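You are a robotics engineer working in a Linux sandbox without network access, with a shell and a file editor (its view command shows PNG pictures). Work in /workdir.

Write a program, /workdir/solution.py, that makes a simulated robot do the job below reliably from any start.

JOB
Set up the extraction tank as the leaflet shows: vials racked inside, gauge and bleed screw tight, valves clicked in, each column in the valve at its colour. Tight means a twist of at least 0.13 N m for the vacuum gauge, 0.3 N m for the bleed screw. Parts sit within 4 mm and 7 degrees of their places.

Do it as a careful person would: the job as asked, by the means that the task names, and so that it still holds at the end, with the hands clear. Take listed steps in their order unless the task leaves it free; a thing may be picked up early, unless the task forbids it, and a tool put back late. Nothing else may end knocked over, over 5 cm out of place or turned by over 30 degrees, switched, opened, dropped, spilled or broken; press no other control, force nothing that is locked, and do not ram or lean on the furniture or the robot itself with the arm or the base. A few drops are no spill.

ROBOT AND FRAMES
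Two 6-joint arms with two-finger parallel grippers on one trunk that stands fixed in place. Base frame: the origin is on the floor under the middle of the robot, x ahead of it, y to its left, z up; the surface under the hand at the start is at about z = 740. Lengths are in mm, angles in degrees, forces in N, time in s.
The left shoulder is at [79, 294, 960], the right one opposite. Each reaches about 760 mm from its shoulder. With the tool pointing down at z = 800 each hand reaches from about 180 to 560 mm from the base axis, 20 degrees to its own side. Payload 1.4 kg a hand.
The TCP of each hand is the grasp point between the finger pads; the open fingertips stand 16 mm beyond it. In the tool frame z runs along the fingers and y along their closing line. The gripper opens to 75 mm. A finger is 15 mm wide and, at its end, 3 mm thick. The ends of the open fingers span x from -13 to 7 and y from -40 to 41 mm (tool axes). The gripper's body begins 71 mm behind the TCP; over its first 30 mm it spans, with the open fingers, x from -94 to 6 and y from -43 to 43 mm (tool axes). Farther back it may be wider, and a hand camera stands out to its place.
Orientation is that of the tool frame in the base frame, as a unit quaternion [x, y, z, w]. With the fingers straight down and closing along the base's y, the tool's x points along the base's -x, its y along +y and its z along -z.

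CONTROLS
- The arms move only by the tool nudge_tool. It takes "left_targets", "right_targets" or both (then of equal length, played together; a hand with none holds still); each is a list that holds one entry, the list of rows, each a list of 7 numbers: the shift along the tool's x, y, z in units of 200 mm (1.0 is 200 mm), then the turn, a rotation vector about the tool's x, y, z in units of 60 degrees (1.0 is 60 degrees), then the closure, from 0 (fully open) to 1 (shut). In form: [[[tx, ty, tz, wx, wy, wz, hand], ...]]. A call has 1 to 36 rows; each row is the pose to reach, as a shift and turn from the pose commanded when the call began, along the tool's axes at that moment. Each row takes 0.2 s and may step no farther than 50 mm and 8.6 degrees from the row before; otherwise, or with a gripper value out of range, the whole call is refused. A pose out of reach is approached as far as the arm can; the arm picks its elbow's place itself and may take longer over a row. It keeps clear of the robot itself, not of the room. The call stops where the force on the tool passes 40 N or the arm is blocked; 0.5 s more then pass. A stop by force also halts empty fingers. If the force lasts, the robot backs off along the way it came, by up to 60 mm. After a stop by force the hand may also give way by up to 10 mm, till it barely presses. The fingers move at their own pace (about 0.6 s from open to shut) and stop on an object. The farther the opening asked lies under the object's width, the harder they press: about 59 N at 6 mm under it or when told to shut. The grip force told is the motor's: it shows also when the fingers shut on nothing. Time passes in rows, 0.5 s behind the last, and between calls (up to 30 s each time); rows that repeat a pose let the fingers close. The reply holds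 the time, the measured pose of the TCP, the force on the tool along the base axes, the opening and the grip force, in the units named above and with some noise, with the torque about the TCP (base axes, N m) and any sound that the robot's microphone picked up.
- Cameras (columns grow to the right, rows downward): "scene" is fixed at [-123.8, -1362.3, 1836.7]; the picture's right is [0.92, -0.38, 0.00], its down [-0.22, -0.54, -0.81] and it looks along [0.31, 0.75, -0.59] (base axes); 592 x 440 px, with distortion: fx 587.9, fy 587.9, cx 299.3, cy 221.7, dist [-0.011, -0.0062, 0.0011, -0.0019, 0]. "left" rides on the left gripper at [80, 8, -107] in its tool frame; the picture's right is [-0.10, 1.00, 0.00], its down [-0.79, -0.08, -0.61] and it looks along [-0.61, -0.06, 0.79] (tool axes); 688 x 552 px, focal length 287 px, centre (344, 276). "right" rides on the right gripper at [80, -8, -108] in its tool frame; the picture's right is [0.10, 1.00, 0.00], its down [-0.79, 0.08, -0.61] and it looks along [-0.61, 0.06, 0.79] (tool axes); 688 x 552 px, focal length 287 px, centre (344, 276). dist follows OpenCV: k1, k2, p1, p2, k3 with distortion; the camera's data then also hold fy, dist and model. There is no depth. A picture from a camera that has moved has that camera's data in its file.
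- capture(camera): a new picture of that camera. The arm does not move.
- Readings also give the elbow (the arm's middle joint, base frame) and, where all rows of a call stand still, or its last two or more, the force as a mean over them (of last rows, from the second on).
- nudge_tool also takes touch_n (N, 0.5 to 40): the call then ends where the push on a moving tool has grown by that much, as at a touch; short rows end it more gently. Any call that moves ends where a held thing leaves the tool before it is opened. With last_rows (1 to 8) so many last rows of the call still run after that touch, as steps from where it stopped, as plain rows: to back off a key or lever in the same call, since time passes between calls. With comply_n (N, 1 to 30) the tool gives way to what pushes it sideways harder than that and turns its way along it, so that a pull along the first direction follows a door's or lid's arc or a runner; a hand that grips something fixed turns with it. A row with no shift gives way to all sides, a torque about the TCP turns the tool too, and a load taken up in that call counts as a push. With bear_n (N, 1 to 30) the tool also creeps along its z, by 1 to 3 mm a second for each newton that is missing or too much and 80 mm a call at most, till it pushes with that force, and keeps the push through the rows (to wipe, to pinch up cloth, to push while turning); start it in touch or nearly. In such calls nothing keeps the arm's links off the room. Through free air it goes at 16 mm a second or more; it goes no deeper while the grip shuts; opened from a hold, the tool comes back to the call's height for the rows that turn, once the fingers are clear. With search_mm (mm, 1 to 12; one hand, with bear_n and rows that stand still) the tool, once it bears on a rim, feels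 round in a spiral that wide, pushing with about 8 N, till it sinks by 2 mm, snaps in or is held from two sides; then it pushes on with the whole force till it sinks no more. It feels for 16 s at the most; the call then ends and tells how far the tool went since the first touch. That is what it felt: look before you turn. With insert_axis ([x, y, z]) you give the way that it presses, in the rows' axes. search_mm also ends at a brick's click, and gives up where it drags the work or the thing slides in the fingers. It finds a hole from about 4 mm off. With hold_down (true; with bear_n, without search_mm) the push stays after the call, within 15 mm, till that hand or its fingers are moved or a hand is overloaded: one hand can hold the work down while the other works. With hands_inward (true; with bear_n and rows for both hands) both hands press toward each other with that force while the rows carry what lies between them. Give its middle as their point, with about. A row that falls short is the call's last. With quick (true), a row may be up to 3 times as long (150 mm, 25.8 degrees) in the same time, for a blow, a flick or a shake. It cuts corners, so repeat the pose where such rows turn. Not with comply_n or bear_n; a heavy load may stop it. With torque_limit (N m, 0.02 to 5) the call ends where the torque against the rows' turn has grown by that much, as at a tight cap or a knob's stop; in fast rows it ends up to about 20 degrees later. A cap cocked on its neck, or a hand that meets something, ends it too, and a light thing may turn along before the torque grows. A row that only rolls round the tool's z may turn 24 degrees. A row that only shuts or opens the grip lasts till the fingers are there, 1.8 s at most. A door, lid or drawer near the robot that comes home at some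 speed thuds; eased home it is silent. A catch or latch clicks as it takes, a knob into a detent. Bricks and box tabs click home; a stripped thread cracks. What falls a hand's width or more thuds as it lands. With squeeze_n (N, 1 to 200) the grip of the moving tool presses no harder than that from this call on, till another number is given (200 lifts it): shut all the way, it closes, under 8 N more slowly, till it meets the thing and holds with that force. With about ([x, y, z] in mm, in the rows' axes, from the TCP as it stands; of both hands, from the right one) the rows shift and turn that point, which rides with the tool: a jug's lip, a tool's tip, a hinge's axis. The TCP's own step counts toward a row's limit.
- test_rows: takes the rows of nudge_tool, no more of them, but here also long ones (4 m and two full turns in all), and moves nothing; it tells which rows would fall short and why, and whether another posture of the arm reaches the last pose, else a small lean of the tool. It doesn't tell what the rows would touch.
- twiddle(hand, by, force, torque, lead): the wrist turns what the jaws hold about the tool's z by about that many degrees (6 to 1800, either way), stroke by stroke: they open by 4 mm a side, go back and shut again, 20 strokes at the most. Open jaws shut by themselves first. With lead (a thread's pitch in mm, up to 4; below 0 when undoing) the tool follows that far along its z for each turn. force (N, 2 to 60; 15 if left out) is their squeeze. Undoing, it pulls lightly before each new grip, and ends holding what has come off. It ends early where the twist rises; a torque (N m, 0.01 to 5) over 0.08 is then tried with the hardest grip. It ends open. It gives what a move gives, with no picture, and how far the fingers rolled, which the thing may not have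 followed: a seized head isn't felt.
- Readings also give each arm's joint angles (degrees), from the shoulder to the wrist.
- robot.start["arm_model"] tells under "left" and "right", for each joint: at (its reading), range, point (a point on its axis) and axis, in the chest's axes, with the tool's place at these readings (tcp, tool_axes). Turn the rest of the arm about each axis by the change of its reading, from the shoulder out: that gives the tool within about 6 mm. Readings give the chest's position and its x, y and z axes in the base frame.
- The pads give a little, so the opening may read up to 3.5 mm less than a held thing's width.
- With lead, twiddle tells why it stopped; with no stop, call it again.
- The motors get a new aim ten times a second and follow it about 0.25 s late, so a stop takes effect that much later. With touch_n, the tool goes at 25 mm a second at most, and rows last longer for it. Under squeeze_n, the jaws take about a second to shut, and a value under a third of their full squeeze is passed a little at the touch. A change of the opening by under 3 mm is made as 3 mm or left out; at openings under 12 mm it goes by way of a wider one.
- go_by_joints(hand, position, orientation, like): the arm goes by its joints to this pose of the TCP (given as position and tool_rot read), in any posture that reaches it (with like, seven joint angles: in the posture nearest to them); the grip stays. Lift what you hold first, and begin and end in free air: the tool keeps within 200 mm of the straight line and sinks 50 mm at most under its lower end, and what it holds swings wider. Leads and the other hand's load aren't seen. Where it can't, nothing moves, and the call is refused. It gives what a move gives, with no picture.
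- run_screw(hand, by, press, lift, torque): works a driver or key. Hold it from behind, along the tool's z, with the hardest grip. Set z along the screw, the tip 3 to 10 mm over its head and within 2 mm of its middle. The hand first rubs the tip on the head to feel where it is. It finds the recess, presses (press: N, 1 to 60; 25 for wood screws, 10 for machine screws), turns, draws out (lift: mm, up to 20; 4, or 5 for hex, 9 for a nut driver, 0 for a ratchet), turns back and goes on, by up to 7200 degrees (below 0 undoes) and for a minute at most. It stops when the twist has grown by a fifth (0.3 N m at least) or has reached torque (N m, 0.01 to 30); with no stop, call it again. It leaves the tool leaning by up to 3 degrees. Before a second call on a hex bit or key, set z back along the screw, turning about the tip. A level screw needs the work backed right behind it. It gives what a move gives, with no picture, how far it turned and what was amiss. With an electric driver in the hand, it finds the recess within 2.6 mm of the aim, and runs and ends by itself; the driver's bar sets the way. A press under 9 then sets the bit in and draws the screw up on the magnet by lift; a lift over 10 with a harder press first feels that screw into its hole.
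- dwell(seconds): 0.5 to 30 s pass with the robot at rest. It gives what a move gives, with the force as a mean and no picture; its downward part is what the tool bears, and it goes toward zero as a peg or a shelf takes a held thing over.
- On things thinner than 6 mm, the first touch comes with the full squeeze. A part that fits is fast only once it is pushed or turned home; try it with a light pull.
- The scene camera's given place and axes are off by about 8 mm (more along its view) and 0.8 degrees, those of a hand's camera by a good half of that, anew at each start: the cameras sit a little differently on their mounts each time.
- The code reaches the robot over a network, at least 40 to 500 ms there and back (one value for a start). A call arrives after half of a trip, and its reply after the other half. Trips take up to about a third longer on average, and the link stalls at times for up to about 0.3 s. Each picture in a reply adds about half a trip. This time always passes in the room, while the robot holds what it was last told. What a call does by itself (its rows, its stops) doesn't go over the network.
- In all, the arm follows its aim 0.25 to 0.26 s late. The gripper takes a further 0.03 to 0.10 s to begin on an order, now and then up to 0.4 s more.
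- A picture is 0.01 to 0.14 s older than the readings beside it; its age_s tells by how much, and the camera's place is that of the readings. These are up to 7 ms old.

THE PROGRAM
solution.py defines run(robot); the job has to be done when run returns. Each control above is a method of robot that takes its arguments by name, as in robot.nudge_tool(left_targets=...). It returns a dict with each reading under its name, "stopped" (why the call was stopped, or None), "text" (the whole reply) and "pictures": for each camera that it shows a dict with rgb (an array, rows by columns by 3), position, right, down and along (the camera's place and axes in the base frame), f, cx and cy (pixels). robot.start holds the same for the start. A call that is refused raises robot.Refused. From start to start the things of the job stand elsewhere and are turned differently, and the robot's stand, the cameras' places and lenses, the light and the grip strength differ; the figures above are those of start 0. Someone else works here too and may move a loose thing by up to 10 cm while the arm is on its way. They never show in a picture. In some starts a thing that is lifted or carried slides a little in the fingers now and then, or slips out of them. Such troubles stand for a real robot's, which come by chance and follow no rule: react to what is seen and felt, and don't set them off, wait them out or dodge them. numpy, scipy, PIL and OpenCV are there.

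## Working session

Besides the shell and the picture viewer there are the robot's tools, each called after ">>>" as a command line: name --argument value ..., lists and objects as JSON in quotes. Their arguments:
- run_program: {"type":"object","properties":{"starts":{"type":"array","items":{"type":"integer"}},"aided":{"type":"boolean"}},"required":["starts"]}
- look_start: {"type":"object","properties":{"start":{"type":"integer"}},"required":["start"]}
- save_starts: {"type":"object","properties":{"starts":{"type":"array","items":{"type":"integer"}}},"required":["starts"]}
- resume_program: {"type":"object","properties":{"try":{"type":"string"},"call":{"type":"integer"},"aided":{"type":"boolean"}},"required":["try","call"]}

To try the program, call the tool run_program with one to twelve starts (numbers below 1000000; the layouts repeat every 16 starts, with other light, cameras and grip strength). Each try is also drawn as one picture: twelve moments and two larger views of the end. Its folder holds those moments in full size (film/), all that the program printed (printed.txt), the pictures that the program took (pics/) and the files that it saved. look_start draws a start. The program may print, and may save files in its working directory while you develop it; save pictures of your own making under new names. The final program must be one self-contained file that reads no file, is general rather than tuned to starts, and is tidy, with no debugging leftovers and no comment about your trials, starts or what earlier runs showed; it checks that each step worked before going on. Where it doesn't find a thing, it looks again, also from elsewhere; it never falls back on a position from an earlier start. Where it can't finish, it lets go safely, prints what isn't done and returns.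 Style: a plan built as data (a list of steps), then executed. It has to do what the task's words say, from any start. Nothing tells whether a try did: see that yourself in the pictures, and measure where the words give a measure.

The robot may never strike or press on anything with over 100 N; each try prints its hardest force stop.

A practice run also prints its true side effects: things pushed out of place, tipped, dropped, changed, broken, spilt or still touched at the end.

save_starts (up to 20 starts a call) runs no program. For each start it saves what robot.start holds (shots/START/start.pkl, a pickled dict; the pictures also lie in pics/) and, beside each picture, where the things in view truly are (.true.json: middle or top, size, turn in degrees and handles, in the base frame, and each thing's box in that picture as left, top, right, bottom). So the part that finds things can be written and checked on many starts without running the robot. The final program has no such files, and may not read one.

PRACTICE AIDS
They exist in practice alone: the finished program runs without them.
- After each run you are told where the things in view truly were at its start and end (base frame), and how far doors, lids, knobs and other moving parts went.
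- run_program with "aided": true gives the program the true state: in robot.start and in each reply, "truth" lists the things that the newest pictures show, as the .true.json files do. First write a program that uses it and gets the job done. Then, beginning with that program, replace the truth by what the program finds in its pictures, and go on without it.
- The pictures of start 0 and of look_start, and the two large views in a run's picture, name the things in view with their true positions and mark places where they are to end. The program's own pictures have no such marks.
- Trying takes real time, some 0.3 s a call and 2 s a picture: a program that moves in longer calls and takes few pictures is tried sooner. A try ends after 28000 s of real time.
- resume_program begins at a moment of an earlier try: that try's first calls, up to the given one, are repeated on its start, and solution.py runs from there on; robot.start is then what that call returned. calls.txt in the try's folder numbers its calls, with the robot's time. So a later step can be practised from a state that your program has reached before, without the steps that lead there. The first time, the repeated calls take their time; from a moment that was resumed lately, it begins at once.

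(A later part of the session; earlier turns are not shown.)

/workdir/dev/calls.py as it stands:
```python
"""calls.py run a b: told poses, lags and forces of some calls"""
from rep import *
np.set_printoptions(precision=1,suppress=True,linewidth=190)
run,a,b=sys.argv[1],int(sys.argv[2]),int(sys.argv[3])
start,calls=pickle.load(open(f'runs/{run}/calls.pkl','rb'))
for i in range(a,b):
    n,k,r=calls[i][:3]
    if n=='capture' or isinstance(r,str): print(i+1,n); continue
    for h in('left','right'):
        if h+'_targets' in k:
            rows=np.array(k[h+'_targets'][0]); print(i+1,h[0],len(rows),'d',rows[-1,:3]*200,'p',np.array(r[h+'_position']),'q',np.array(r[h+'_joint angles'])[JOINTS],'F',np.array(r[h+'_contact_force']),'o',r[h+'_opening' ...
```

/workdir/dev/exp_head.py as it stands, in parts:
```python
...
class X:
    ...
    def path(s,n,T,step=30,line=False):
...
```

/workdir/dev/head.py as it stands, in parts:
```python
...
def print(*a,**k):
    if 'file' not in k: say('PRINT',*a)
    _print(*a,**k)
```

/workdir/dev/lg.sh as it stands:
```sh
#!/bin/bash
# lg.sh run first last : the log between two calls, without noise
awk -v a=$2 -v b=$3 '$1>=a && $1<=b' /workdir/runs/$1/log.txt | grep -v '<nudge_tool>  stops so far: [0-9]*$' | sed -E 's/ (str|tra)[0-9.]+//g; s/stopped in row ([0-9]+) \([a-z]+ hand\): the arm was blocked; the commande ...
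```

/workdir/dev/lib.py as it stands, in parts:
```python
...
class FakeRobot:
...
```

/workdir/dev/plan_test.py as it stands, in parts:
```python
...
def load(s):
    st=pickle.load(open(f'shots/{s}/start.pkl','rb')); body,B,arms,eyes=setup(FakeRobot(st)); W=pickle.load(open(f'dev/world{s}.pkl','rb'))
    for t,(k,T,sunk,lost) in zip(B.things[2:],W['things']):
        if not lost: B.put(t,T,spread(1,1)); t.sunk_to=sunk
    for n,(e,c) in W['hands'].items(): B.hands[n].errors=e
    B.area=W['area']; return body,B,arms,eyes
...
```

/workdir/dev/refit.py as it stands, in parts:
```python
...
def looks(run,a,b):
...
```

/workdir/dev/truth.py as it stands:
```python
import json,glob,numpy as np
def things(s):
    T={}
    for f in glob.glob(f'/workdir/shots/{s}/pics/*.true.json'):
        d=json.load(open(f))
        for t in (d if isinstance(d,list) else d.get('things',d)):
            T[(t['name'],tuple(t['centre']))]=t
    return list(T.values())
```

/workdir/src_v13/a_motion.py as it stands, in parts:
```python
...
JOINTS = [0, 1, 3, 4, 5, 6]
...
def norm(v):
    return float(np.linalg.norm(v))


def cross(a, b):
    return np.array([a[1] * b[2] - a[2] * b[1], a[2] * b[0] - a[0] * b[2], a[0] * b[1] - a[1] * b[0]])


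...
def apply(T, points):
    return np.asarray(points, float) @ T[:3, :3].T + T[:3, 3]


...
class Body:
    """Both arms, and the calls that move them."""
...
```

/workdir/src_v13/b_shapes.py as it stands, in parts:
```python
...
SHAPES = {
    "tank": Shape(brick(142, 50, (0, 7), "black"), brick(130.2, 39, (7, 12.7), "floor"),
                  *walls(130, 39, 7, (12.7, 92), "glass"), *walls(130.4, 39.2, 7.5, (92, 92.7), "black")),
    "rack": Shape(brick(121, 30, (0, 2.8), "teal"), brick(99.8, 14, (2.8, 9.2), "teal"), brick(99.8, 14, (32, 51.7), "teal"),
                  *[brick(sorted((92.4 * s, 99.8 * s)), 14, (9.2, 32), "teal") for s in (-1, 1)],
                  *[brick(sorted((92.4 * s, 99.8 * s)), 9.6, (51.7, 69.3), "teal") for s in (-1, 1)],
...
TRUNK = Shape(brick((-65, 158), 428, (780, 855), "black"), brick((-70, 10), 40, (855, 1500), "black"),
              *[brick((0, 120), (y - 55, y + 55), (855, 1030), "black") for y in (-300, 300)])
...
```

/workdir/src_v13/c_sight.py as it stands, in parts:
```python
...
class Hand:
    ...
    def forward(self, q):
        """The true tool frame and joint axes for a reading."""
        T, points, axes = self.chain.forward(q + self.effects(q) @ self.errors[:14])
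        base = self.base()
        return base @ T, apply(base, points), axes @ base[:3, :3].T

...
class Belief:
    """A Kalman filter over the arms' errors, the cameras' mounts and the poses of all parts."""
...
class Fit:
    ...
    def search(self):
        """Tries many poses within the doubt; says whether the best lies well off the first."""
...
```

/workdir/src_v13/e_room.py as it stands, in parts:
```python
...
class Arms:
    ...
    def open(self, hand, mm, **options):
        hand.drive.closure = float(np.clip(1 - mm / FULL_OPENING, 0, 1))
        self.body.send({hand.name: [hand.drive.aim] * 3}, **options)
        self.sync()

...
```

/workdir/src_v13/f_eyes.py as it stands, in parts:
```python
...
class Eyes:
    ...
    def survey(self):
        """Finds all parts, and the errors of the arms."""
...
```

View /workdir/v/a.png

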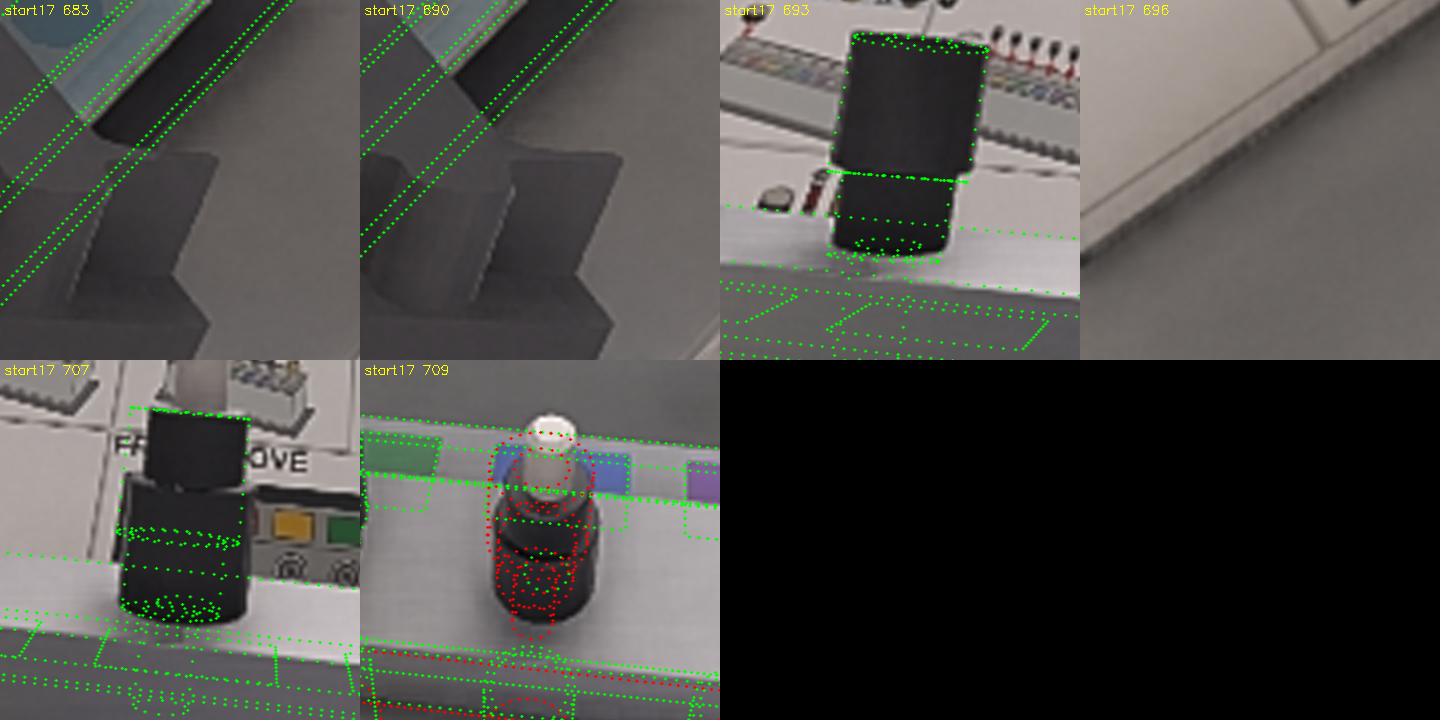

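```bash
cd /workdir; grep -n "found\|PHANTOM" runs/013_start16/log.txt | head -3| cut -c1-120; grep -n "STEP valve 1" runs/013_start18/log.txt; dev/lg.sh 013_start18 490 580 150
```

```text
52: 121   259   found tank [ 527.8 -145.7  787.7]
308: 653  1330   PHANTOM valve [ 680.  -227.9  746.3]
310: 669  1377   PHANTOM valve [ 676.6 -159.1  748.7]
201: 489  1196 STEP valve 1 clicked in
492 look l val0.57
494 straddle (251 172 776 y-60 p0) err [-0.8 -0.3 -0. ] open 28
495 <nudge_tool> stopped in row 1 (left hand): the force on the tool passed its limit at 40 N (the readings are from after the stop); the commanded po
495 grasp 13.7/14.4 57N
497 look l val0.81 val0.58 shift [-1.2 -0. -1.4] 2.3deg
499 look l val0.81 shift [0.1 -0.1 0.5] 0.6deg
499 carry (399 54 899 y-120 p-3) open 13.7 [-1.7 2.3 21.6] lean 1.3
501 look r rac0.48 val0.90 shift [-0.3 -0. 0.4] 0.1deg
502 side look [-1.7 2.3 21.6] -> [-2.7 2.8 20.2] lean 1.6
507 lower [-1. 0.5 12.7] -> [1.2 0.5 8.3] F [0.8 -1.5 4.9]
508 push 5 [0.6 0.2 7.9] F [0.5 -1. 5.9] lean 0.5
510 push 12 [-0.4 -0.1 5. ] F [-0.2 0. 10.2] lean 0.4
512 look l val0.80 shift [1. -0. 0.2] 2.4deg
513 push 18 [-2.6 -0.7 1.9] F [0.6 -0.2 15.7] lean 2.9
514 push 24 [-3.9 0. -1.8] F [-0.3 -0.4 22.1] lean 3.0
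515 push 30 [-5.6 0.5 -8. ] F [0.4 -0.6 27. ] lean 3.5
516 <nudge_tool> heard: snap
516 push 34 [-5.8 0.4 -13.2] F [0.4 -1.4 31.4] lean 3.8
517 entered [0.1 0.2 -1.4] lean 4.4 fast
521 look l 
521 put valve [0.5 0.6 1.8] lean 2.5
521 STEP valve 2 clicked in
521 plan valve [195.9 197.6 746.1] axis [-1. -0.2 0. ] left a-105 w14 [3.8 0. 22.4] cost 24.0 STOP [272.7 31. 747.2] None 7.5s
523 look l rac0.56 val0.47
525 straddle (188 203 756 y13 p-15) err [-1. 1.1 -0.1] open 22
526 grasp 13.1/14.4 56N
528 look l rac0.53 val0.72 shift [0. -0.1 -0.2] 0.1deg
529 carry (270 52 783 y-89 p-15) open 13.0 [-2.1 -1. 25.4] lean 0.6
531 lower [0.2 -0.5 6.6] -> [0.5 -0.8 -0.6] F [-0.2 -1.3 1.8]
535 look l rac0.40
535 put valve [0.9 -1.2 -0.8] lean 1.7
535 plan valve [273.7 45.8 745.9] axis [0. 1. -0.] left a-45 w14 [4.6 0. 27.3] cost 9.2 1.1s
537 look l rac0.41 via0.43 via0.22 via0.49
539 straddle (273 62 755 y-90 p45) err [0.8 0.6 0.6] open 28
540 grasp 12.8/14.4 56N
542 look l rac0.47 via0.60 via0.15 via0.17 via0.54 val0.82 shift [3.3 -0.3 2. ] 6.2deg
544 look l val0.80 shift [6.1 0.3 -10. ] 1.4deg
544 carry (393 12 906 y-150 p-39) open 12.8 [-1. -2.4 38.2] lean 0.7
544 side look [-1. -2.4 38.2] -> [-1. -2.4 38.2] lean 0.7
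550 lower [2.4 -1.4 19.9] -> [4.9 0. 18.2] F [-8.4 -0.6 14.7]
551 push 5 [4. -0. 17.6] F [-6.9 0.2 15.4] lean 3.9
552 NOT ENTERED [4.3 0.4 19.7] lean 5.1 
554 look l val0.72 shift [1.3 0.1 -2.3] 0.3deg
560 lower [1.3 -0.6 18.7] -> [2.5 0.6 17.1] F [-10.9 -1.7 22.3]
561 push 5 [1.8 0.4 16.6] F [-8.7 -2. 22.1] lean 2.4
562 NOT ENTERED [2.4 0.9 17.8] lean 2.8 
564 look l val0.68 shift [0.6 0.1 -1.2] 0.5deg
564 side look [2.2 1.6 22.9] -> [2.2 1.6 22.9] lean 1.9
570 lower [1.5 0. 18.5] -> [2.6 1.1 16.6] F [-11.7 -0.6 26. ]
571 push 5 [0.9 1.8 15.1] F [-9. -1.5 26.1] lean 3.3
572 NOT ENTERED [2.1 1.1 17.7] lean 4.5 
574 look l val0.51 shift [0. -0. -0.] 0.0deg
580 lower [1.2 -0.2 17.5] -> [0.5 1.1 12.5] F [-10. 0.8 28.1]
```

```bash
cd /workdir; dev/lg.sh 013_start17 560 625 230; cat dev/leant.py
```

```text
562 look l via0.41 val0.53
564 straddle (348 -3 756 y9 p14) err [0. -0.3 -0.1] open 28
565 grasp 13.0/14.4 59N
567 look l red0.42 val0.96 shift [1. 0.2 -0.9] 0.7deg
568 carry (299 -177 783 y-90 p16) open 12.8 [1.9 -6.3 25.8] lean 1.1
570 lower [-1.4 3.6 4.5] -> [-1.1 3.6 0.1] F [0.4 -0.9 4.3]
574 look l tan0.58 rac0.30 via0.16
574 put valve [-0.2 4. 1.3] lean 2.0
574 plan valve [297.3 -158.4 747.9] axis [-0. -1. -0.] right a55 w14 [-2.5 0. 29.7] cost 6.4 1.0s
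578 look r rac0.48
584 <nudge_tool> the right forearm leant on something, up to 25 N
585 <nudge_tool> the right forearm leant on something, up to 20 N
586 <nudge_tool> the right forearm leant on something, up to 28 N
593 PRINT Trying again, since the fingers don't get round the valve.
593 plan valve [297. -159.9 746.6] axis [-0. -1. -0.] right a55 w14 [-2.5 0. 29.7] cost 9.6 1.3s
595 look r rac0.48
606 PRINT Trying again, since the fingers don't get round the valve.
606 plan valve [297. -160.1 746.3] axis [-0. -1. -0.] right a65 w14 [-3.2 0. 29.2] cost 10.0 1.3s
608 look r rac0.48
610 straddle (296 -175 756 y-90 p-25) err [0.5 1.1 0.4] open 28
611 grasp 13.0/14.4 59N
613 look r rac0.44 val0.98 shift [-0.1 -0.1 0.6] 1.7deg
616 look r rac0.28 via0.35 via0.28 via0.29 via0.28 val0.96 val0.43 shift [-0.3 0.1 0.3] 0.6deg
616 carry (396 -220 900 y15 p64) open 13.0 [1.9 -0.2 24.6] lean 1.0
618 look l val0.88 shift [0.2 -0. 0.1] 0.4deg
619 side look [1.9 -0.2 24.6] -> [1.3 -0.7 23.2] lean 1.3
621 lower [-0.5 -0.3 13.6] -> [0.6 0.2 7.9] F [-4.4 -2. 6.6]
622 push 5 [-0.2 -1. 7. ] F [0.1 -1.1 5.4] lean 0.3
624 push 9 [-0.7 -1.7 5.1] F [-0.1 -0.2 9. ] lean 0.3
"""leant.py runs: where the arm was when it leant on something"""
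from rep import *
import glob,re
np.set_printoptions(precision=0,suppress=True,linewidth=200)
for run in sys.argv[1:]:
    start,calls=pickle.load(open(f'runs/{run}/calls.pkl','rb')); body=Body(FakeRobot(start)); B=Belief(body,start['pictures']); L=pickle.load(open(f'runs/{run}/looks.pkl','rb'))
    S=pickle.load(open(f'runs/{run}/survey.pkl','rb')); last=-9
    for n,h in B.hands.items(): h.errors=S['hands'][n][0]
    for i,c in enumerate(calls):
        if isinstance(c[2],str) or 'text' not in c[2]: continue
        m=re.search(r'the (left|right) (\w+)( \w+)? leant on ([^,]*), up to (\d+)',c[2]['text'])
        if m and i>last+3:
            last=i; h=B.hands[m[1]]; q=np.radians(np.array(c[2][m[1]+'_joint angles'])[JOINTS]); T,J,_=h.forward(q)
            l=[l for l in L if l['call']<=i][-1]; tank=[P for k,P,_ in l['things'] if k=='tank'][0]
            print(run,i+1,m[1],m[2],m[4],m[5],'N tcp',T[:3,3],'y%.0f p%.0f'%(heading(T[:3,1])-90,np.degrees(np.arctan2(T[:3,2]@cross(T[:3,1],UP),-T[2,2]))),'q',np.degrees(q),'elbow',J[2],'knee',J[3],'wrist',apply(T,h.chain.wrist),'tank',tank[:2,3],'area',S['area'].ravel(),'stop' if c[2]['stopped'] else '')
```

```bash
cd /workdir; export OPENBLAS_NUM_THREADS=1; python dev/leant.py 013_start{16,17,18,19,20,21,22,24,31}; python dev/calls.py 013_start17 578 593; ls runs/013_start17 runs/013_start17/film
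```

```text
013_start17 584 right forearm something 25 N tcp [ 303. -177.  762.] y-90 p-36 q [ -3.  34. 140.  10.  50.  90.] elbow [ 210. -306. 1179.] knee [ 301. -311.  944.] wrist [ 300. -311.  870.] tank [ 404. -252.] area [ 312. -537.  696.  116.] 
013_start17 588 right forearm something 24 N tcp [ 300. -176.  764.] y-90 p-37 q [ -3.  34. 140.  11.  50.  90.] elbow [ 209. -306. 1180.] knee [ 300. -311.  945.] wrist [ 298. -311.  871.] tank [ 404. -252.] area [ 312. -537.  696.  116.] stop
013_start17 592 right forearm something 48 N tcp [ 299. -177.  765.] y-90 p-37 q [ -4.  34. 140.  12.  50.  90.] elbow [ 208. -306. 1180.] knee [ 301. -312.  946.] wrist [ 298. -312.  872.] tank [ 404. -252.] area [ 312. -537.  696.  116.] stop
013_start17 597 right forearm something 14 N tcp [ 302. -177.  763.] y-90 p-37 q [ -3.  34. 139.  11.  50.  90.] elbow [ 209. -306. 1179.] knee [ 301. -311.  945.] wrist [ 300. -311.  871.] tank [ 404. -252.] area [ 312. -537.  696.  116.] stop
013_start17 601 right forearm something 24 N tcp [ 303. -177.  762.] y-90 p-36 q [ -3.  34. 139.  10.  50.  90.] elbow [ 210. -306. 1179.] knee [ 301. -311.  944.] wrist [ 300. -311.  870.] tank [ 404. -252.] area [ 312. -537.  696.  116.] 
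013_start17 605 right forearm something 22 N tcp [ 303. -176.  762.] y-91 p-37 q [ -3.  34. 140.  10.  50.  91.] elbow [ 210. -306. 1179.] knee [ 301. -311.  943.] wrist [ 300. -311.  869.] tank [ 404. -252.] area [ 312. -537.  696.  116.] 
579 r 2 d [-12.   11.3   9. ] p [ 312.2 -175.6  784.4] q [ -3.7  30.6 139.1  15.   50.   90.4] F [-2.9  1.   1.4] o 28.1 
580 r 2 d [ 13.9  -0.8 -16.4] p [ 314.2 -175.8  800.3] q [ -3.7  27.  138.7  18.6  50.   90.2] F [ 0.5  0.4 -1.5] o 28.1 
581 r 2 d [-13.7 -11.2  21.1] p [ 305.5 -173.4  782.9] q [ -3.4  30.7 139.9  14.7  49.9  90.2] F [ 0.2 -1.   0.6] o 28.1 
582 r 2 d [ 14.3   2.8 -16.8] p [ 305.  -172.6  797.2] q [ -3.2  27.2 139.9  18.2  49.8  90.2] F [-0.3  0.4 -0.8] o 28.1 
583 r 2 d [-18.1   5.6  13.3] p [ 309.  -176.2  782.8] q [ -3.9  30.9 139.6  14.7  50.   90.2] F [-0.6  0.9  1.5] o 28.1 
584 r 3 d [-11.8  -0.3  19.6] p [ 312.1 -174.9  768.7] q [ -3.4  34.  139.5  10.1  50.3  90.2] F [-1.   1.3  4.3] o 28.1 
585 r 2 d [ 20.5  -5.4 -22.6] p [ 308.2 -173.5  784.4] q [ -3.2  30.3 139.6  15.   50.1  90.2] F [ 0.4 -0.9 -1.2] o 28.1 
586 r 3 d [-20.2   6.7  20.1] p [ 312.2 -174.8  769.3] q [ -3.5  34.  139.4  10.4  50.1  90.2] F [-2.9  1.2  3.5] o 28.1 
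587 r 2 d [ 18.2  -5.5 -21.4] p [ 309.6 -175.3  783.6] q [ -3.8  30.6 139.5  14.6  49.9  90.1] F [ 0.9  0.2 -1.2] o 28.1 
588 r 3 d [-16.2   3.8  23. ] p [ 309.6 -174.   770.7] q [ -3.4  33.7 139.7  10.9  50.   90.1] F [ 0.2  0.5 -0.8] o 28.1 stopped in row 3 (right hand): the arm was blocked (forearm on something outside); the commanded pose is now the measured one
589 r 2 d [ 11.1  -0.4 -12.3] p [ 307.8 -173.8  785. ] q [ -3.4  30.4 139.5  15.4  50.   90.3] F [0.5 0.  0.3] o 28.1 
590 r 4 d [-19.5   1.2  23.5] p [ 311.9 -173.8  769.6] q [ -3.3  33.9 139.6  10.   50.   90.4] F [0.7 0.3 1.2] o 28.1 stopped in row 4 (right hand): the arm was blocked (forearm on something outside); the commanded pose is now the measured one
591 r 2 d [ 10.2  -4.7 -13.4] p [ 306.7 -174.2  783.4] q [ -3.5  30.7 139.4  15.5  50.   89.9] F [-0.2 -0.2 -0.9] o 28.1 
592 r 3 d [-18.3   5.2  21.5] p [ 307.9 -174.4  772.1] q [ -3.5  33.5 139.5  12.1  50.   90.1] F [ 0.1 -0.5  0.3] o 28.1 stopped in row 3 (right hand): the arm was blocked; the commanded pose is now the measured one
593 r 1 d [  8.9  -2.6 -10.7] p [ 308.4 -174.4  783.4] q [ -3.5  30.5 139.7  14.6  50.   90.3] F [ 0.6  0.1 -1.2] o 28.1 
runs/013_start17:
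calls.pkl
calls.txt
film
film.png
log.txt
looks.pkl
pics
printed.txt
solution.py
states.pkl
survey.pkl

runs/013_start17/film:
00_0s.png
01_50s.png
02_121s.png
03_210s.png
04_343s.png
05_531s.png
06_736s.png
07_1011s.png
08_1254s.png
09_1542s.png
10_1811s.png
11_2152s.png
```

```bash
cd /workdir; export OPENBLAS_NUM_THREADS=1; cat > dev/t_lean.py <<'E'
from rep import *
np.set_printoptions(precision=2,suppress=True,linewidth=200)
run,i=sys.argv[1],int(sys.argv[2])
start,calls=pickle.load(open(f'runs/{run}/calls.pkl','rb')); body=Body(FakeRobot(start)); B=Belief(body,start['pictures']); L=pickle.load(open(f'runs/{run}/looks.pkl','rb'))
S=pickle.load(open(f'runs/{run}/survey.pkl','rb'))
for n,h in B.hands.items(): h.errors=S['hands'][n][0]
h=B.hands[sys.argv[3]]; q=np.radians(np.array(calls[i-1][2][h.name+'_joint angles'])[JOINTS]); T,J,A=h.forward(q)
print(J,A,sep='\n'); w=apply(T,h.chain.wrist); print(w, T)
l=[l for l in L if l['call']<=i][-1]
for k,P,_ in l['things']:
    c=apply(P,SHAPES[k].cloud); d=np.linalg.norm(c-w,axis=1)
    if d.min()<170: print(k,P[:3,3],'nearest',c[d.argmin()]-w,d.min())
E
python dev/t_lean.py 013_start17 584 right; python -c "
import cv2
a=cv2.imread('runs/013_start17/film/08_1254s.png'); print(a.shape)"
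```

```text
[[  43.02 -298.24  918.86]
 [  62.7  -299.1   959.89]
 [ 209.81 -306.09 1178.95]
 [ 300.52 -311.32  943.67]
 [ 339.33 -313.49  869.28]
 [ 300.8  -290.49  841.31]]
[[-0.01  0.    1.  ]
 [ 0.05  1.   -0.  ]
 [ 0.05  1.   -0.  ]
 [ 0.05  1.   -0.  ]
 [-1.    0.05  0.01]
 [ 0.02  0.59 -0.8 ]]
[ 299.92 -311.42  869.66] [[  -0.01    1.      0.02  303.4 ]
 [   0.8    -0.01    0.59 -177.12]
 [   0.59    0.03   -0.8   762.19]
 [   0.      0.      0.      1.  ]]
lid [ 404.39 -251.68  830.36] nearest [ 65.44   0.63 -27.53] 71.00245796711657
rack [ 403.39 -250.59  755.76] nearest [ 93.38 -31.21 -44.19] 107.92550812552993
tank [ 404.26 -252.19  742.31] nearest [ 65.39   0.18 -34.4 ] 73.88563289397187
vial [ 403.59 -184.21  759.72] nearest [100.01 122.3  -43.8 ] 163.94522897650046
vial [ 403.69 -285.01  760.15] nearest [ 96.26  24.42 -43.55] 108.44050721345776
vial [ 403.46 -250.37  760.2 ] nearest [ 96.56  57.61 -43.5 ] 120.56170570942112
vial [ 402.88 -217.77  760.  ] nearest [ 99.4   88.66 -43.53] 140.1301916152695
vial [ 402.44 -318.01  760.  ] nearest [ 95.78  -5.68 -43.6 ] 105.3848199444504
screw [ 404.76 -363.78  855.99] nearest [ 91.48 -48.     5.25] 103.44467143952978
valve [ 404.13 -183.48  845.89] nearest [100.57 121.7    1.23] 157.88332900167092
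(400, 640, 3)
```

View /workdir/runs/013_start17/film/08_1254s.png

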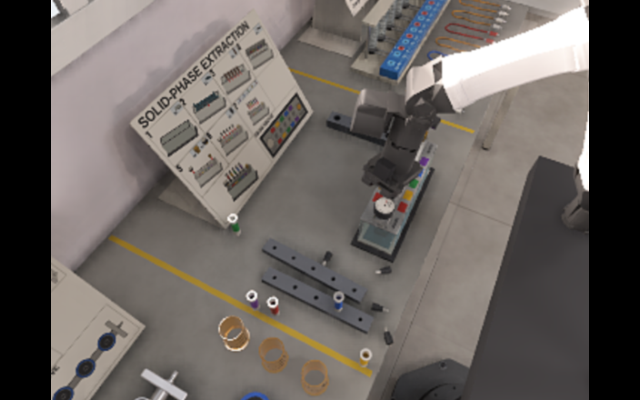

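```bash
cd /workdir; export OPENBLAS_NUM_THREADS=1; cat > dev/t_lean.py <<'E'
from rep import *
import re,glob,os
np.set_printoptions(precision=0,suppress=True,linewidth=200)
for run in sorted(glob.glob('runs/01*')):
    if not all(os.path.exists(f'{run}/{f}.pkl') for f in('calls','looks','survey')): continue
    if not any('leant' in l for l in open(run+'/log.txt')): continue
    start,calls=pickle.load(open(f'{run}/calls.pkl','rb')); body=Body(FakeRobot(start)); B=Belief(body,start['pictures']); L=pickle.load(open(f'{run}/looks.pkl','rb'))
    S=pickle.load(open(f'{run}/survey.pkl','rb')); last=-99
    for n,h in B.hands.items(): h.errors=S['hands'][n][0]
    for i,c in enumerate(calls):
        if isinstance(c[2],str) or 'text' not in c[2]: continue
        m=re.search(r'the (left|right) (\w+)( \w+)? leant on ([^,]*), up to (\d+)',c[2]['text'])
        if m and i>last+12:
            last=i; h=B.hands[m[1]]; q=np.radians(np.array(c[2][m[1]+'_joint angles'])[JOINTS]); T,J,A=h.forward(q); w=apply(T,h.chain.wrist)
            F=np.array([A[4],A[3],cross(A[4],A[3])]); l=[l for l in L if l['call']<=i][-1]; out=[]
            for k,P in [(k,P) for k,P,_ in l['things']]+[('trunk',None)]:
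                cl=TRUNK.cloud if P is None else apply(P,SHAPES[k].cloud); d=np.linalg.norm(cl-w,axis=1)
                if d.min()<150: out.append((round(d.min()),k,F@(cl[d.argmin()]-w)))
            print(run[5:],i+1,m[1],m[2],m[5],'N q5 %.0f'%np.degrees(q[4]),'knee',F@(J[3]-w),'j5pt',F@(J[4]-w),'tool',F@(T[:3,3]-w),sorted(out,key=lambda o:o[0])[:3])
E
python dev/t_lean.py
```

```text
010_start14 613 left forearm 14 N q5 95 knee [ 0. -0. 74.] j5pt [40. -0. -0.] tool [ -19.   56. -162.] [(101, 'gauge', array([ 96.,  22., -22.])), (117, 'lid', array([ 87.,   1., -77.])), (123, 'tank', array([ 89.,   1., -85.]))]
010_start4 530 right forearm 11 N q5 52 knee [  0.   0. -74.] j5pt [-40.  -0.   0.] tool [ -4. 136. 106.] [(82, 'lid', array([-77.,  -9.,  28.])), (86, 'tank', array([-78.,  -2.,  36.])), (121, 'vial', array([-111.,    7.,   47.]))]
012_start14 628 left forearm 5 N q5 104 knee [ 0. -0. 74.] j5pt [40. -0. -0.] tool [  -4.   83. -151.] [(89, 'gauge', array([ 81.,  34., -17.])), (92, 'lid', array([ 62.,  22., -64.])), (97, 'tank', array([ 61.,  22., -72.]))]
012_start14 802 right forearm 15 N q5 112 knee [ -0.   0. -74.] j5pt [-40.   0.   0.] tool [ 33. -91. 142.] [(91, 'lid', array([-76., -43.,  24.])), (91, 'gauge', array([-69., -54., -25.])), (96, 'tank', array([-75., -49.,  32.]))]
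012_start14 819 right forearm 6 N q5 115 knee [ -0.   0. -74.] j5pt [-40.   0.   0.] tool [ 32. -98. 137.] [(65, 'lid', array([-51., -38.,   9.])), (68, 'tank', array([-54., -37.,  16.])), (79, 'gauge', array([-55., -53., -21.]))]
012_start9 1625 left forearm 23 N q5 121 knee [-0. -0. 74.] j5pt [39. -0. -0.] tool [ -35.  110. -128.] [(94, 'lid', array([87., 36., -5.])), (96, 'gauge', array([75., 39., 46.])), (98, 'tank', array([ 90.,  36., -11.]))]
013_start17 584 right forearm 25 N q5 50 knee [  0.  -0. -74.] j5pt [-39.  -0.   0.] tool [  2. 135. 107.] [(71, 'lid', array([-66.,   4.,  27.])), (74, 'tank', array([-66.,   4.,  34.])), (103, 'screw', array([-94., -43.,  -6.]))]
013_start17 597 right forearm 14 N q5 50 knee [  0.  -0. -74.] j5pt [-39.  -0.   0.] tool [  2. 135. 107.] [(72, 'lid', array([-66.,   4.,  27.])), (75, 'tank', array([-66.,   3.,  34.])), (104, 'screw', array([-94., -44.,  -6.]))]
```

```bash
cd /workdir; for s in 19 22; do echo == $s; grep "STEP\|PRINT\|NOT \|REFUSED\|stopped in\|RELOC\|MOVED" runs/013_start$s/log.txt | grep -v "STEP vial\|STEP col" | cut -c1-130 | sed -E 's/  +/ /g'; done
```

```text
== 19
 0 0 STEP finding the parts
 57 160 STEP drawing the tank within reach
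 57 160 STEP the rack in the tank
 74 223 NOT ENTERED [-1. -0.9 79.7] lean 0.6 
 88 255 NOT ENTERED [ 1.4 -2.8 78.3] lean 1.3 
 105 300 NOT ENTERED [ 1.7 -1.2 78.8] lean 0.4 
 120 334 NOT ENTERED [ 1. -1.4 78.9] lean 0.7 
 140 374 STEP drawing the tank nearer
 261 603 NOT ENTERED [ 2.2 2.8 47.4] lean 0.7 
 291 648 STEP checking the vials
 297 662 STEP the lid on the tank
 316 692 STEP the vacuum gauge screwed tight
 385 867 <nudge_tool> stopped in row 4 (left hand): the torque grew by the amount asked; the commanded pose is now the meas
 391 876 <nudge_tool> stopped in row 3 (left hand): the torque grew by the amount asked; the commanded pose is now the meas
 402 898 STEP the bleed screw screwed tight
 519 1210 <nudge_tool> stopped in row 5 (right hand): the torque grew by the amount asked; the commanded pose is now the mea
 525 1219 <nudge_tool> stopped in row 3 (right hand): the torque grew by the amount asked; the commanded pose is now the mea
 536 1242 STEP valve 1 clicked in
 572 1307 <nudge_tool> stopped in row 3 (left hand): the force on the tool passed its limit at 40 N (the readings are from a
 577 1312 STEP valve 2 clicked in
 606 1371 STEP valve 3 clicked in
 671 1500 STEP valve 4 clicked in
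 723 1616 STEP valve 5 clicked in
 881 2012 NOT ENTERED [ 4.9 -26.5 -3.6] lean 3.3 
 943 2141 STEP checking the lid and the columns
== 22
 0 0 STEP finding the parts
 26 50 STEP drawing the tank within reach
 74 166 STEP the rack in the tank
 93 205 NOT ENTERED [ 0.6 0.3 42.8] lean 2.2 
 101 219 NOT ENTERED [-1.5 0.9 41.2] lean 1.7 
 112 246 NOT ENTERED [-0. 0.8 39.8] lean 1.1 
 120 259 NOT ENTERED [ 0.6 4.1 40.8] lean 1.4 
 129 274 NOT ENTERED [ 0.5 -2.1 40. ] lean 1.3 
 140 301 NOT ENTERED [-1.6 1.3 39.9] lean 1.1 
 149 314 NOT ENTERED [ 4. 0.3 75.3] lean 0.9 
 151 315 PRINT Trying again, since the rack doesn't go into the tank.
 179 356 STEP drawing the tank nearer
 326 610 STEP checking the vials
 332 624 STEP the lid on the tank
 350 652 STEP the vacuum gauge screwed tight
 419 824 <nudge_tool> stopped in row 5 (right hand): the torque grew by the amount asked; the commanded pose is now the mea
 425 832 <nudge_tool> stopped in row 3 (right hand): the torque grew by the amount asked; the commanded pose is now the mea
 436 854 STEP the bleed screw screwed tight
 550 1155 <nudge_tool> stopped in row 12 (right hand): the torque grew by the amount asked; the commanded pose is now the me
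 556 1167 <nudge_tool> stopped in row 8 (right hand): the torque grew by the amount asked; the commanded pose is now the mea
 567 1188 STEP valve 1 clicked in
 598 1253 STEP valve 2 clicked in
 612 1293 RELOCATED valve [290.7 24.1 745.8] -> [301.9 -40.5 745.9] axis [-0.2 -1. 0. ] None
 612 1293 MOVED valve
 612 1293 NOT PUT valve [-100.3 83.9 -99.6] lean 90.1
 653 1376 STEP valve 3 clicked in
 672 1424 NOT ENTERED [-0.2 -1.8 13.7] lean 1.1 
 702 1473 STEP valve 4 clicked in
 765 1614 PRINT Trying again, since the valve hasn't clicked in.
 777 1630 STEP valve 5 clicked in
 801 1687 RELOCATED valve [581.5 82.2 746.6] -> [591.5 85.9 745.7] axis [-0.9 -0.4 0. ] None
 801 1687 PRINT Trying again, since the fingers have missed the valve.
 949 2004 PRINT Trying again, since the fingers don't get round the blue column.
 968 2054 NOT ENTERED [4.7 1.1 0.6] lean 0.5 
 977 2066 NOT ENTERED [5.9 1.9 0.3] lean 1.7 
 989 2097 NOT ENTERED [5. 1.4 7.6] lean 2.3 
1025 2172 NOT ENTERED [0.5 1.7 8.9] lean 2.3 
1037 2187 STEP checking the lid and the columns
```

```bash
cd /workdir; dev/lg.sh 013_start22 74 179 140; dev/lg.sh 013_start19 57 140 140 | head -44
```

```text
74 look r
74 drawn [578.9 -129.6 741.5] -> [473. -139.1 741.4] goal [470. -139.6 740. ] yaw -89.8
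74 STEP the rack in the tank
74 plan rack [296.5 -155. 773.8] axis [0. -0. 1.] right a12 w28 [0. 0. 48.] cost 6.4 0.1s
77 look r tan0.58
81 straddle (296 -157 793 y90 p12) err [-0.4 -0.6 -0. ] open 42
82 grasp 27.6/28.0 56N
84 look r tan0.58 rac0.91 shift [-1.5 0.3 0.6] 0.7deg
86 look r rac0.90 shift [3.4 -0.1 -3.7] 1.0deg
86 carry (475 -139 904 y90 p11) open 27.6 [2.5 -2.9 98. ] lean 1.0
89 lower [-0.6 0.4 81.1] -> [-1.1 1. 68.8] F [2. -0.4 3.3]
91 lower [0.4 0.8 39.5] -> [0.5 0.6 38.4] F [-1. -0.5 20.9]
92 push 5 [-0.2 0.3 40.9] F [1.4 0.5 8.2] lean 2.1
93 NOT ENTERED [0.6 0.3 42.8] lean 2.2 
95 look r rac0.37 shift [0. -0. -0.] 0.0deg
97 lower [-0.1 1.3 87. ] -> [-1.3 1. 63.3] F [-2.3 -1.4 -1.6]
99 lower [-0.5 0. 38.4] -> [-0.7 0.7 37.6] F [-1.9 -1.3 20.8]
100 push 5 [-2. 0.6 39.8] F [-1.4 0.1 6.6] lean 1.5
101 NOT ENTERED [-1.5 0.9 41.2] lean 1.7 
103 look r rac0.42 shift [0. -0. -0.] 0.0deg
105 look l rac0.12 shift [-0. -0. 0.] 0.0deg
106 side look [-1.5 -0.2 89.4] -> [-0.2 1.7 90.7] lean 1.6
108 lower [-0.1 0.3 85.4] -> [-0.4 -0. 64.1] F [0.5 -0.2 -1. ]
110 lower [0.3 0.6 37.3] -> [0.3 0.6 36.6] F [-1.8 -1.6 19.3]
111 push 5 [-0.5 0.6 38.4] F [-0.9 -1. 7.2] lean 1.0
112 NOT ENTERED [-0. 0.8 39.8] lean 1.1 
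114 look r rac0.47 shift [0. -0. -0.] 0.0deg
116 lower [-0.8 2.9 84.1] -> [-0.6 3.4 65.8] F [0.5 -0.6 -0.9]
118 lower [0.9 4. 38.1] -> [0.8 4.1 37.1] F [-1. -0.6 19.9]
119 push 5 [0.3 3.9 39.4] F [1.1 0. 7.3] lean 1.3
120 NOT ENTERED [0.6 4.1 40.8] lean 1.4 
122 look r rac0.40 shift [0. 0. -0.] 0.0deg
125 lower [-1.3 -2.6 82.3] -> [-1.6 -2.9 64.7] F [-2. -0.5 -1.4]
127 lower [0.8 -1.8 37.1] -> [0.8 -1.9 36.5] F [0.2 -0.5 19.7]
128 push 5 [-0.2 -2.2 38.3] F [-1. -0.4 6.9] lean 1.2
129 NOT ENTERED [0.5 -2.1 40. ] lean 1.3 
131 look r rac0.41 shift [0. -0. -0.] 0.0deg
133 look l rac0.16 val0.47 shift [-0. -0. 0.] 0.0deg
134 side look [1.6 -2.7 93.6] -> [2.3 -2.5 95. ] lean 1.6
136 lower [-1.7 0.5 83.6] -> [-1.6 0.5 65.4] F [1.2 -0.5 -0.1]
138 lower [-1.4 0.7 37. ] -> [-1.5 1.3 36.2] F [-0.6 -1.3 19.4]
139 push 5 [-2.3 1. 38.4] F [1.8 -0.2 7. ] lean 1.1
140 NOT ENTERED [-1.6 1.3 39.9] lean 1.1 
142 look r rac0.64 shift [-18.8 0.5 4.3] 18.3deg
144 look r rac0.89 shift [-0.2 0.1 0. ] 1.5deg
144 carry (473 -139 905 y-270 p-5) open 27.6 [1.5 2.6 93.9] lean 2.5
147 lower [2.4 -0.4 85.7] -> [5.4 0.4 75.6] F [2.6 2.7 6.8]
148 push 5 [4.6 0.5 75.1] F [0.2 -0.3 5.8] lean 0.9
149 NOT ENTERED [4. 0.3 75.3] lean 0.9 
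151 look r rac0.63 shift [-0. -0. 0.] 0.0deg
151 PRINT Trying again, since the rack doesn't go into the tank.
154 look r rac0.90 shift [-0.8 0.3 0.7] 1.1deg
155 carry (292 -158 816 y90 p-9) open 27.6 [-5.7 -2.5 21. ] lean 1.3
157 lower [6. 4.4 7.6] -> [6.3 3.6 -0.1] F [-0.4 0.2 4.1]
161 look r tan0.57
161 plan rack [302.9 -151.3 774.4] axis [0. 0. 1.] right a12 w28 [17. 0. 48.] cost 7.8 0.1s
163 look r 
165 straddle (303 -137 794 y-270 p12) err [-0.3 -1. -1.3] open 42
166 grasp 27.8/28.0 57N
168 look r tan0.59 rac0.91 shift [-0.8 0. 0.6] 0.9deg
170 look r rac0.93 shift [0.7 -0.4 -1.4] 0.9deg
170 carry (472 -121 900 y90 p11) open 27.8 [-0.9 0.7 94.2] lean 0.3
173 lower [-0.2 -0.2 83.3] -> [0.3 -1.4 66.1] F [0.8 0.9 -0.1]
175 lower [-0.3 -2.6 10.9] -> [-0.4 -2.7 1.7] F [0.7 -0.8 3. ]
175 entered [-0.4 -2.7 1.7] lean 0.4 
179 look r 
179 put rack [0.4 -1.1 -0.1] lean 0.7
179 STEP drawing the tank nearer
179 plan lid [372.8 -144.5 759.1] axis [0. 0. 1.] right a0 w30 [-2. 0. 25.] cost 0.5 0.0s
57 lost ['yellow']
57 STEP drawing the tank within reach
57 STEP the rack in the tank
57 plan rack [190.6 6.2 774.4] axis [0. 0. 1.] NO PLAN 0.2s
57 plan rack [190.6 6.2 774.4] axis [0. 0. 1.] left a24 w28 [0. 0. 48.] cost 17.8 TIGHT 0.1s
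58 <nudge_tool> left hand out of reach, approached as far as the arm can: row 12 (row 12: the arm would meet the robot's body; short by 8.0 
60 look l 
62 straddle (194 9 793 y-96 p24) err [1.5 0.1 0.3] open 40
63 grasp 29.8/28.0 54N
65 look l rac0.36 shift [0. 0. 0.] 0.0deg
67 look l tan0.54 rac0.40 shift [0. 0. 0.] 0.0deg
67 carry (464 -13 909 y-96 p24) open 29.8 [-1. 6.9 100.4] lean 0.3
72 lower [-0.4 -1.1 85.5] -> [-1.4 -0.4 78.1] F [1.8 0. 4.2]
73 push 5 [-1.5 -0.4 78.7] F [-1.5 2.9 1.9] lean 0.5
74 NOT ENTERED [-1. -0.9 79.7] lean 0.6 
76 look l tan0.42 rac0.43 shift [0. 0. 0.] 0.0deg
76 relocate tank
82 stays tank [464.9 -24.8 787.6] -> [464.6 -24.7 787.8] axis [-0. 0. 1.] None
86 lower [0.4 -1.3 85.8] -> [1.5 -2.5 77.9] F [1.8 -1.5 4.7]
87 push 5 [1. -2.5 77.5] F [1.3 -0.5 6.2] lean 1.2
88 NOT ENTERED [1.4 -2.8 78.3] lean 1.3 
90 look l tan0.42 rac0.45 shift [0. 0. 0.] 0.0deg
90 relocate tank
96 stays tank [464.6 -24.7 787.8] -> [464.5 -24.7 788. ] axis [-0. 0. 1.] None
99 look r rac0.48 val0.54 shift [0. 0. 0.] 0.0deg
100 side look [2.7 0.6 88.2] -> [2.9 0.9 88.3] lean 1.5
103 lower [-0.3 0.4 85.5] -> [1.6 -1.2 77.6] F [0.4 0.8 5.6]
104 push 5 [1.4 -1. 78.4] F [-0.2 1. 3.9] lean 0.3
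105 NOT ENTERED [1.7 -1.2 78.8] lean 0.4 
107 look l tan0.42 rac0.45 shift [0. 0. 0.] 0.0deg
107 relocate tank
113 stays tank [464.6 -24.7 787.8] -> [464.4 -24.7 787.9] axis [-0. 0. 1.] None
118 lower [0.8 -1.6 79.3] -> [1.2 -1.5 78.7] F [3.7 -3.1 5.1]
119 push 5 [0.7 -1.1 77.8] F [-1.9 1.2 1.9] lean 0.5
120 NOT ENTERED [1. -1.4 78.9] lean 0.7 
122 look l tan0.41 rac0.43 shift [0. 0. 0.] 0.0deg
122 relocate tank
128 stays tank [464.4 -24.7 787.9] -> [464.4 -24.7 788. ] axis [-0. 0. 1.] None
134 lower [0.5 1.5 85. ] -> [2.3 1. 66.8] F [1.7 -1.2 -1.2]
136 lower [2.1 1.6 11.5] -> [2.3 1.5 0.6] F [-1.4 1.7 1.2]
136 entered [2.3 1.5 0.6] lean 1.1 
140 look l 
140 put rack [1.6 -0.6 -0.4] lean 0.3
140 STEP drawing the tank nearer
```

```bash
cd /workdir; export OPENBLAS_NUM_THREADS=1; python dev/show.py 013_start19 60,65,67 0.7; cp v/a.png v/b.png; python dev/show.py 013_start22 86,95,142 0.7; python -c "
import cv2,numpy as np
cv2.imwrite('v/a.png',np.vstack([cv2.imread('v/b.png'),cv2.imread('v/a.png')]))"
```

```text
(no output)
```

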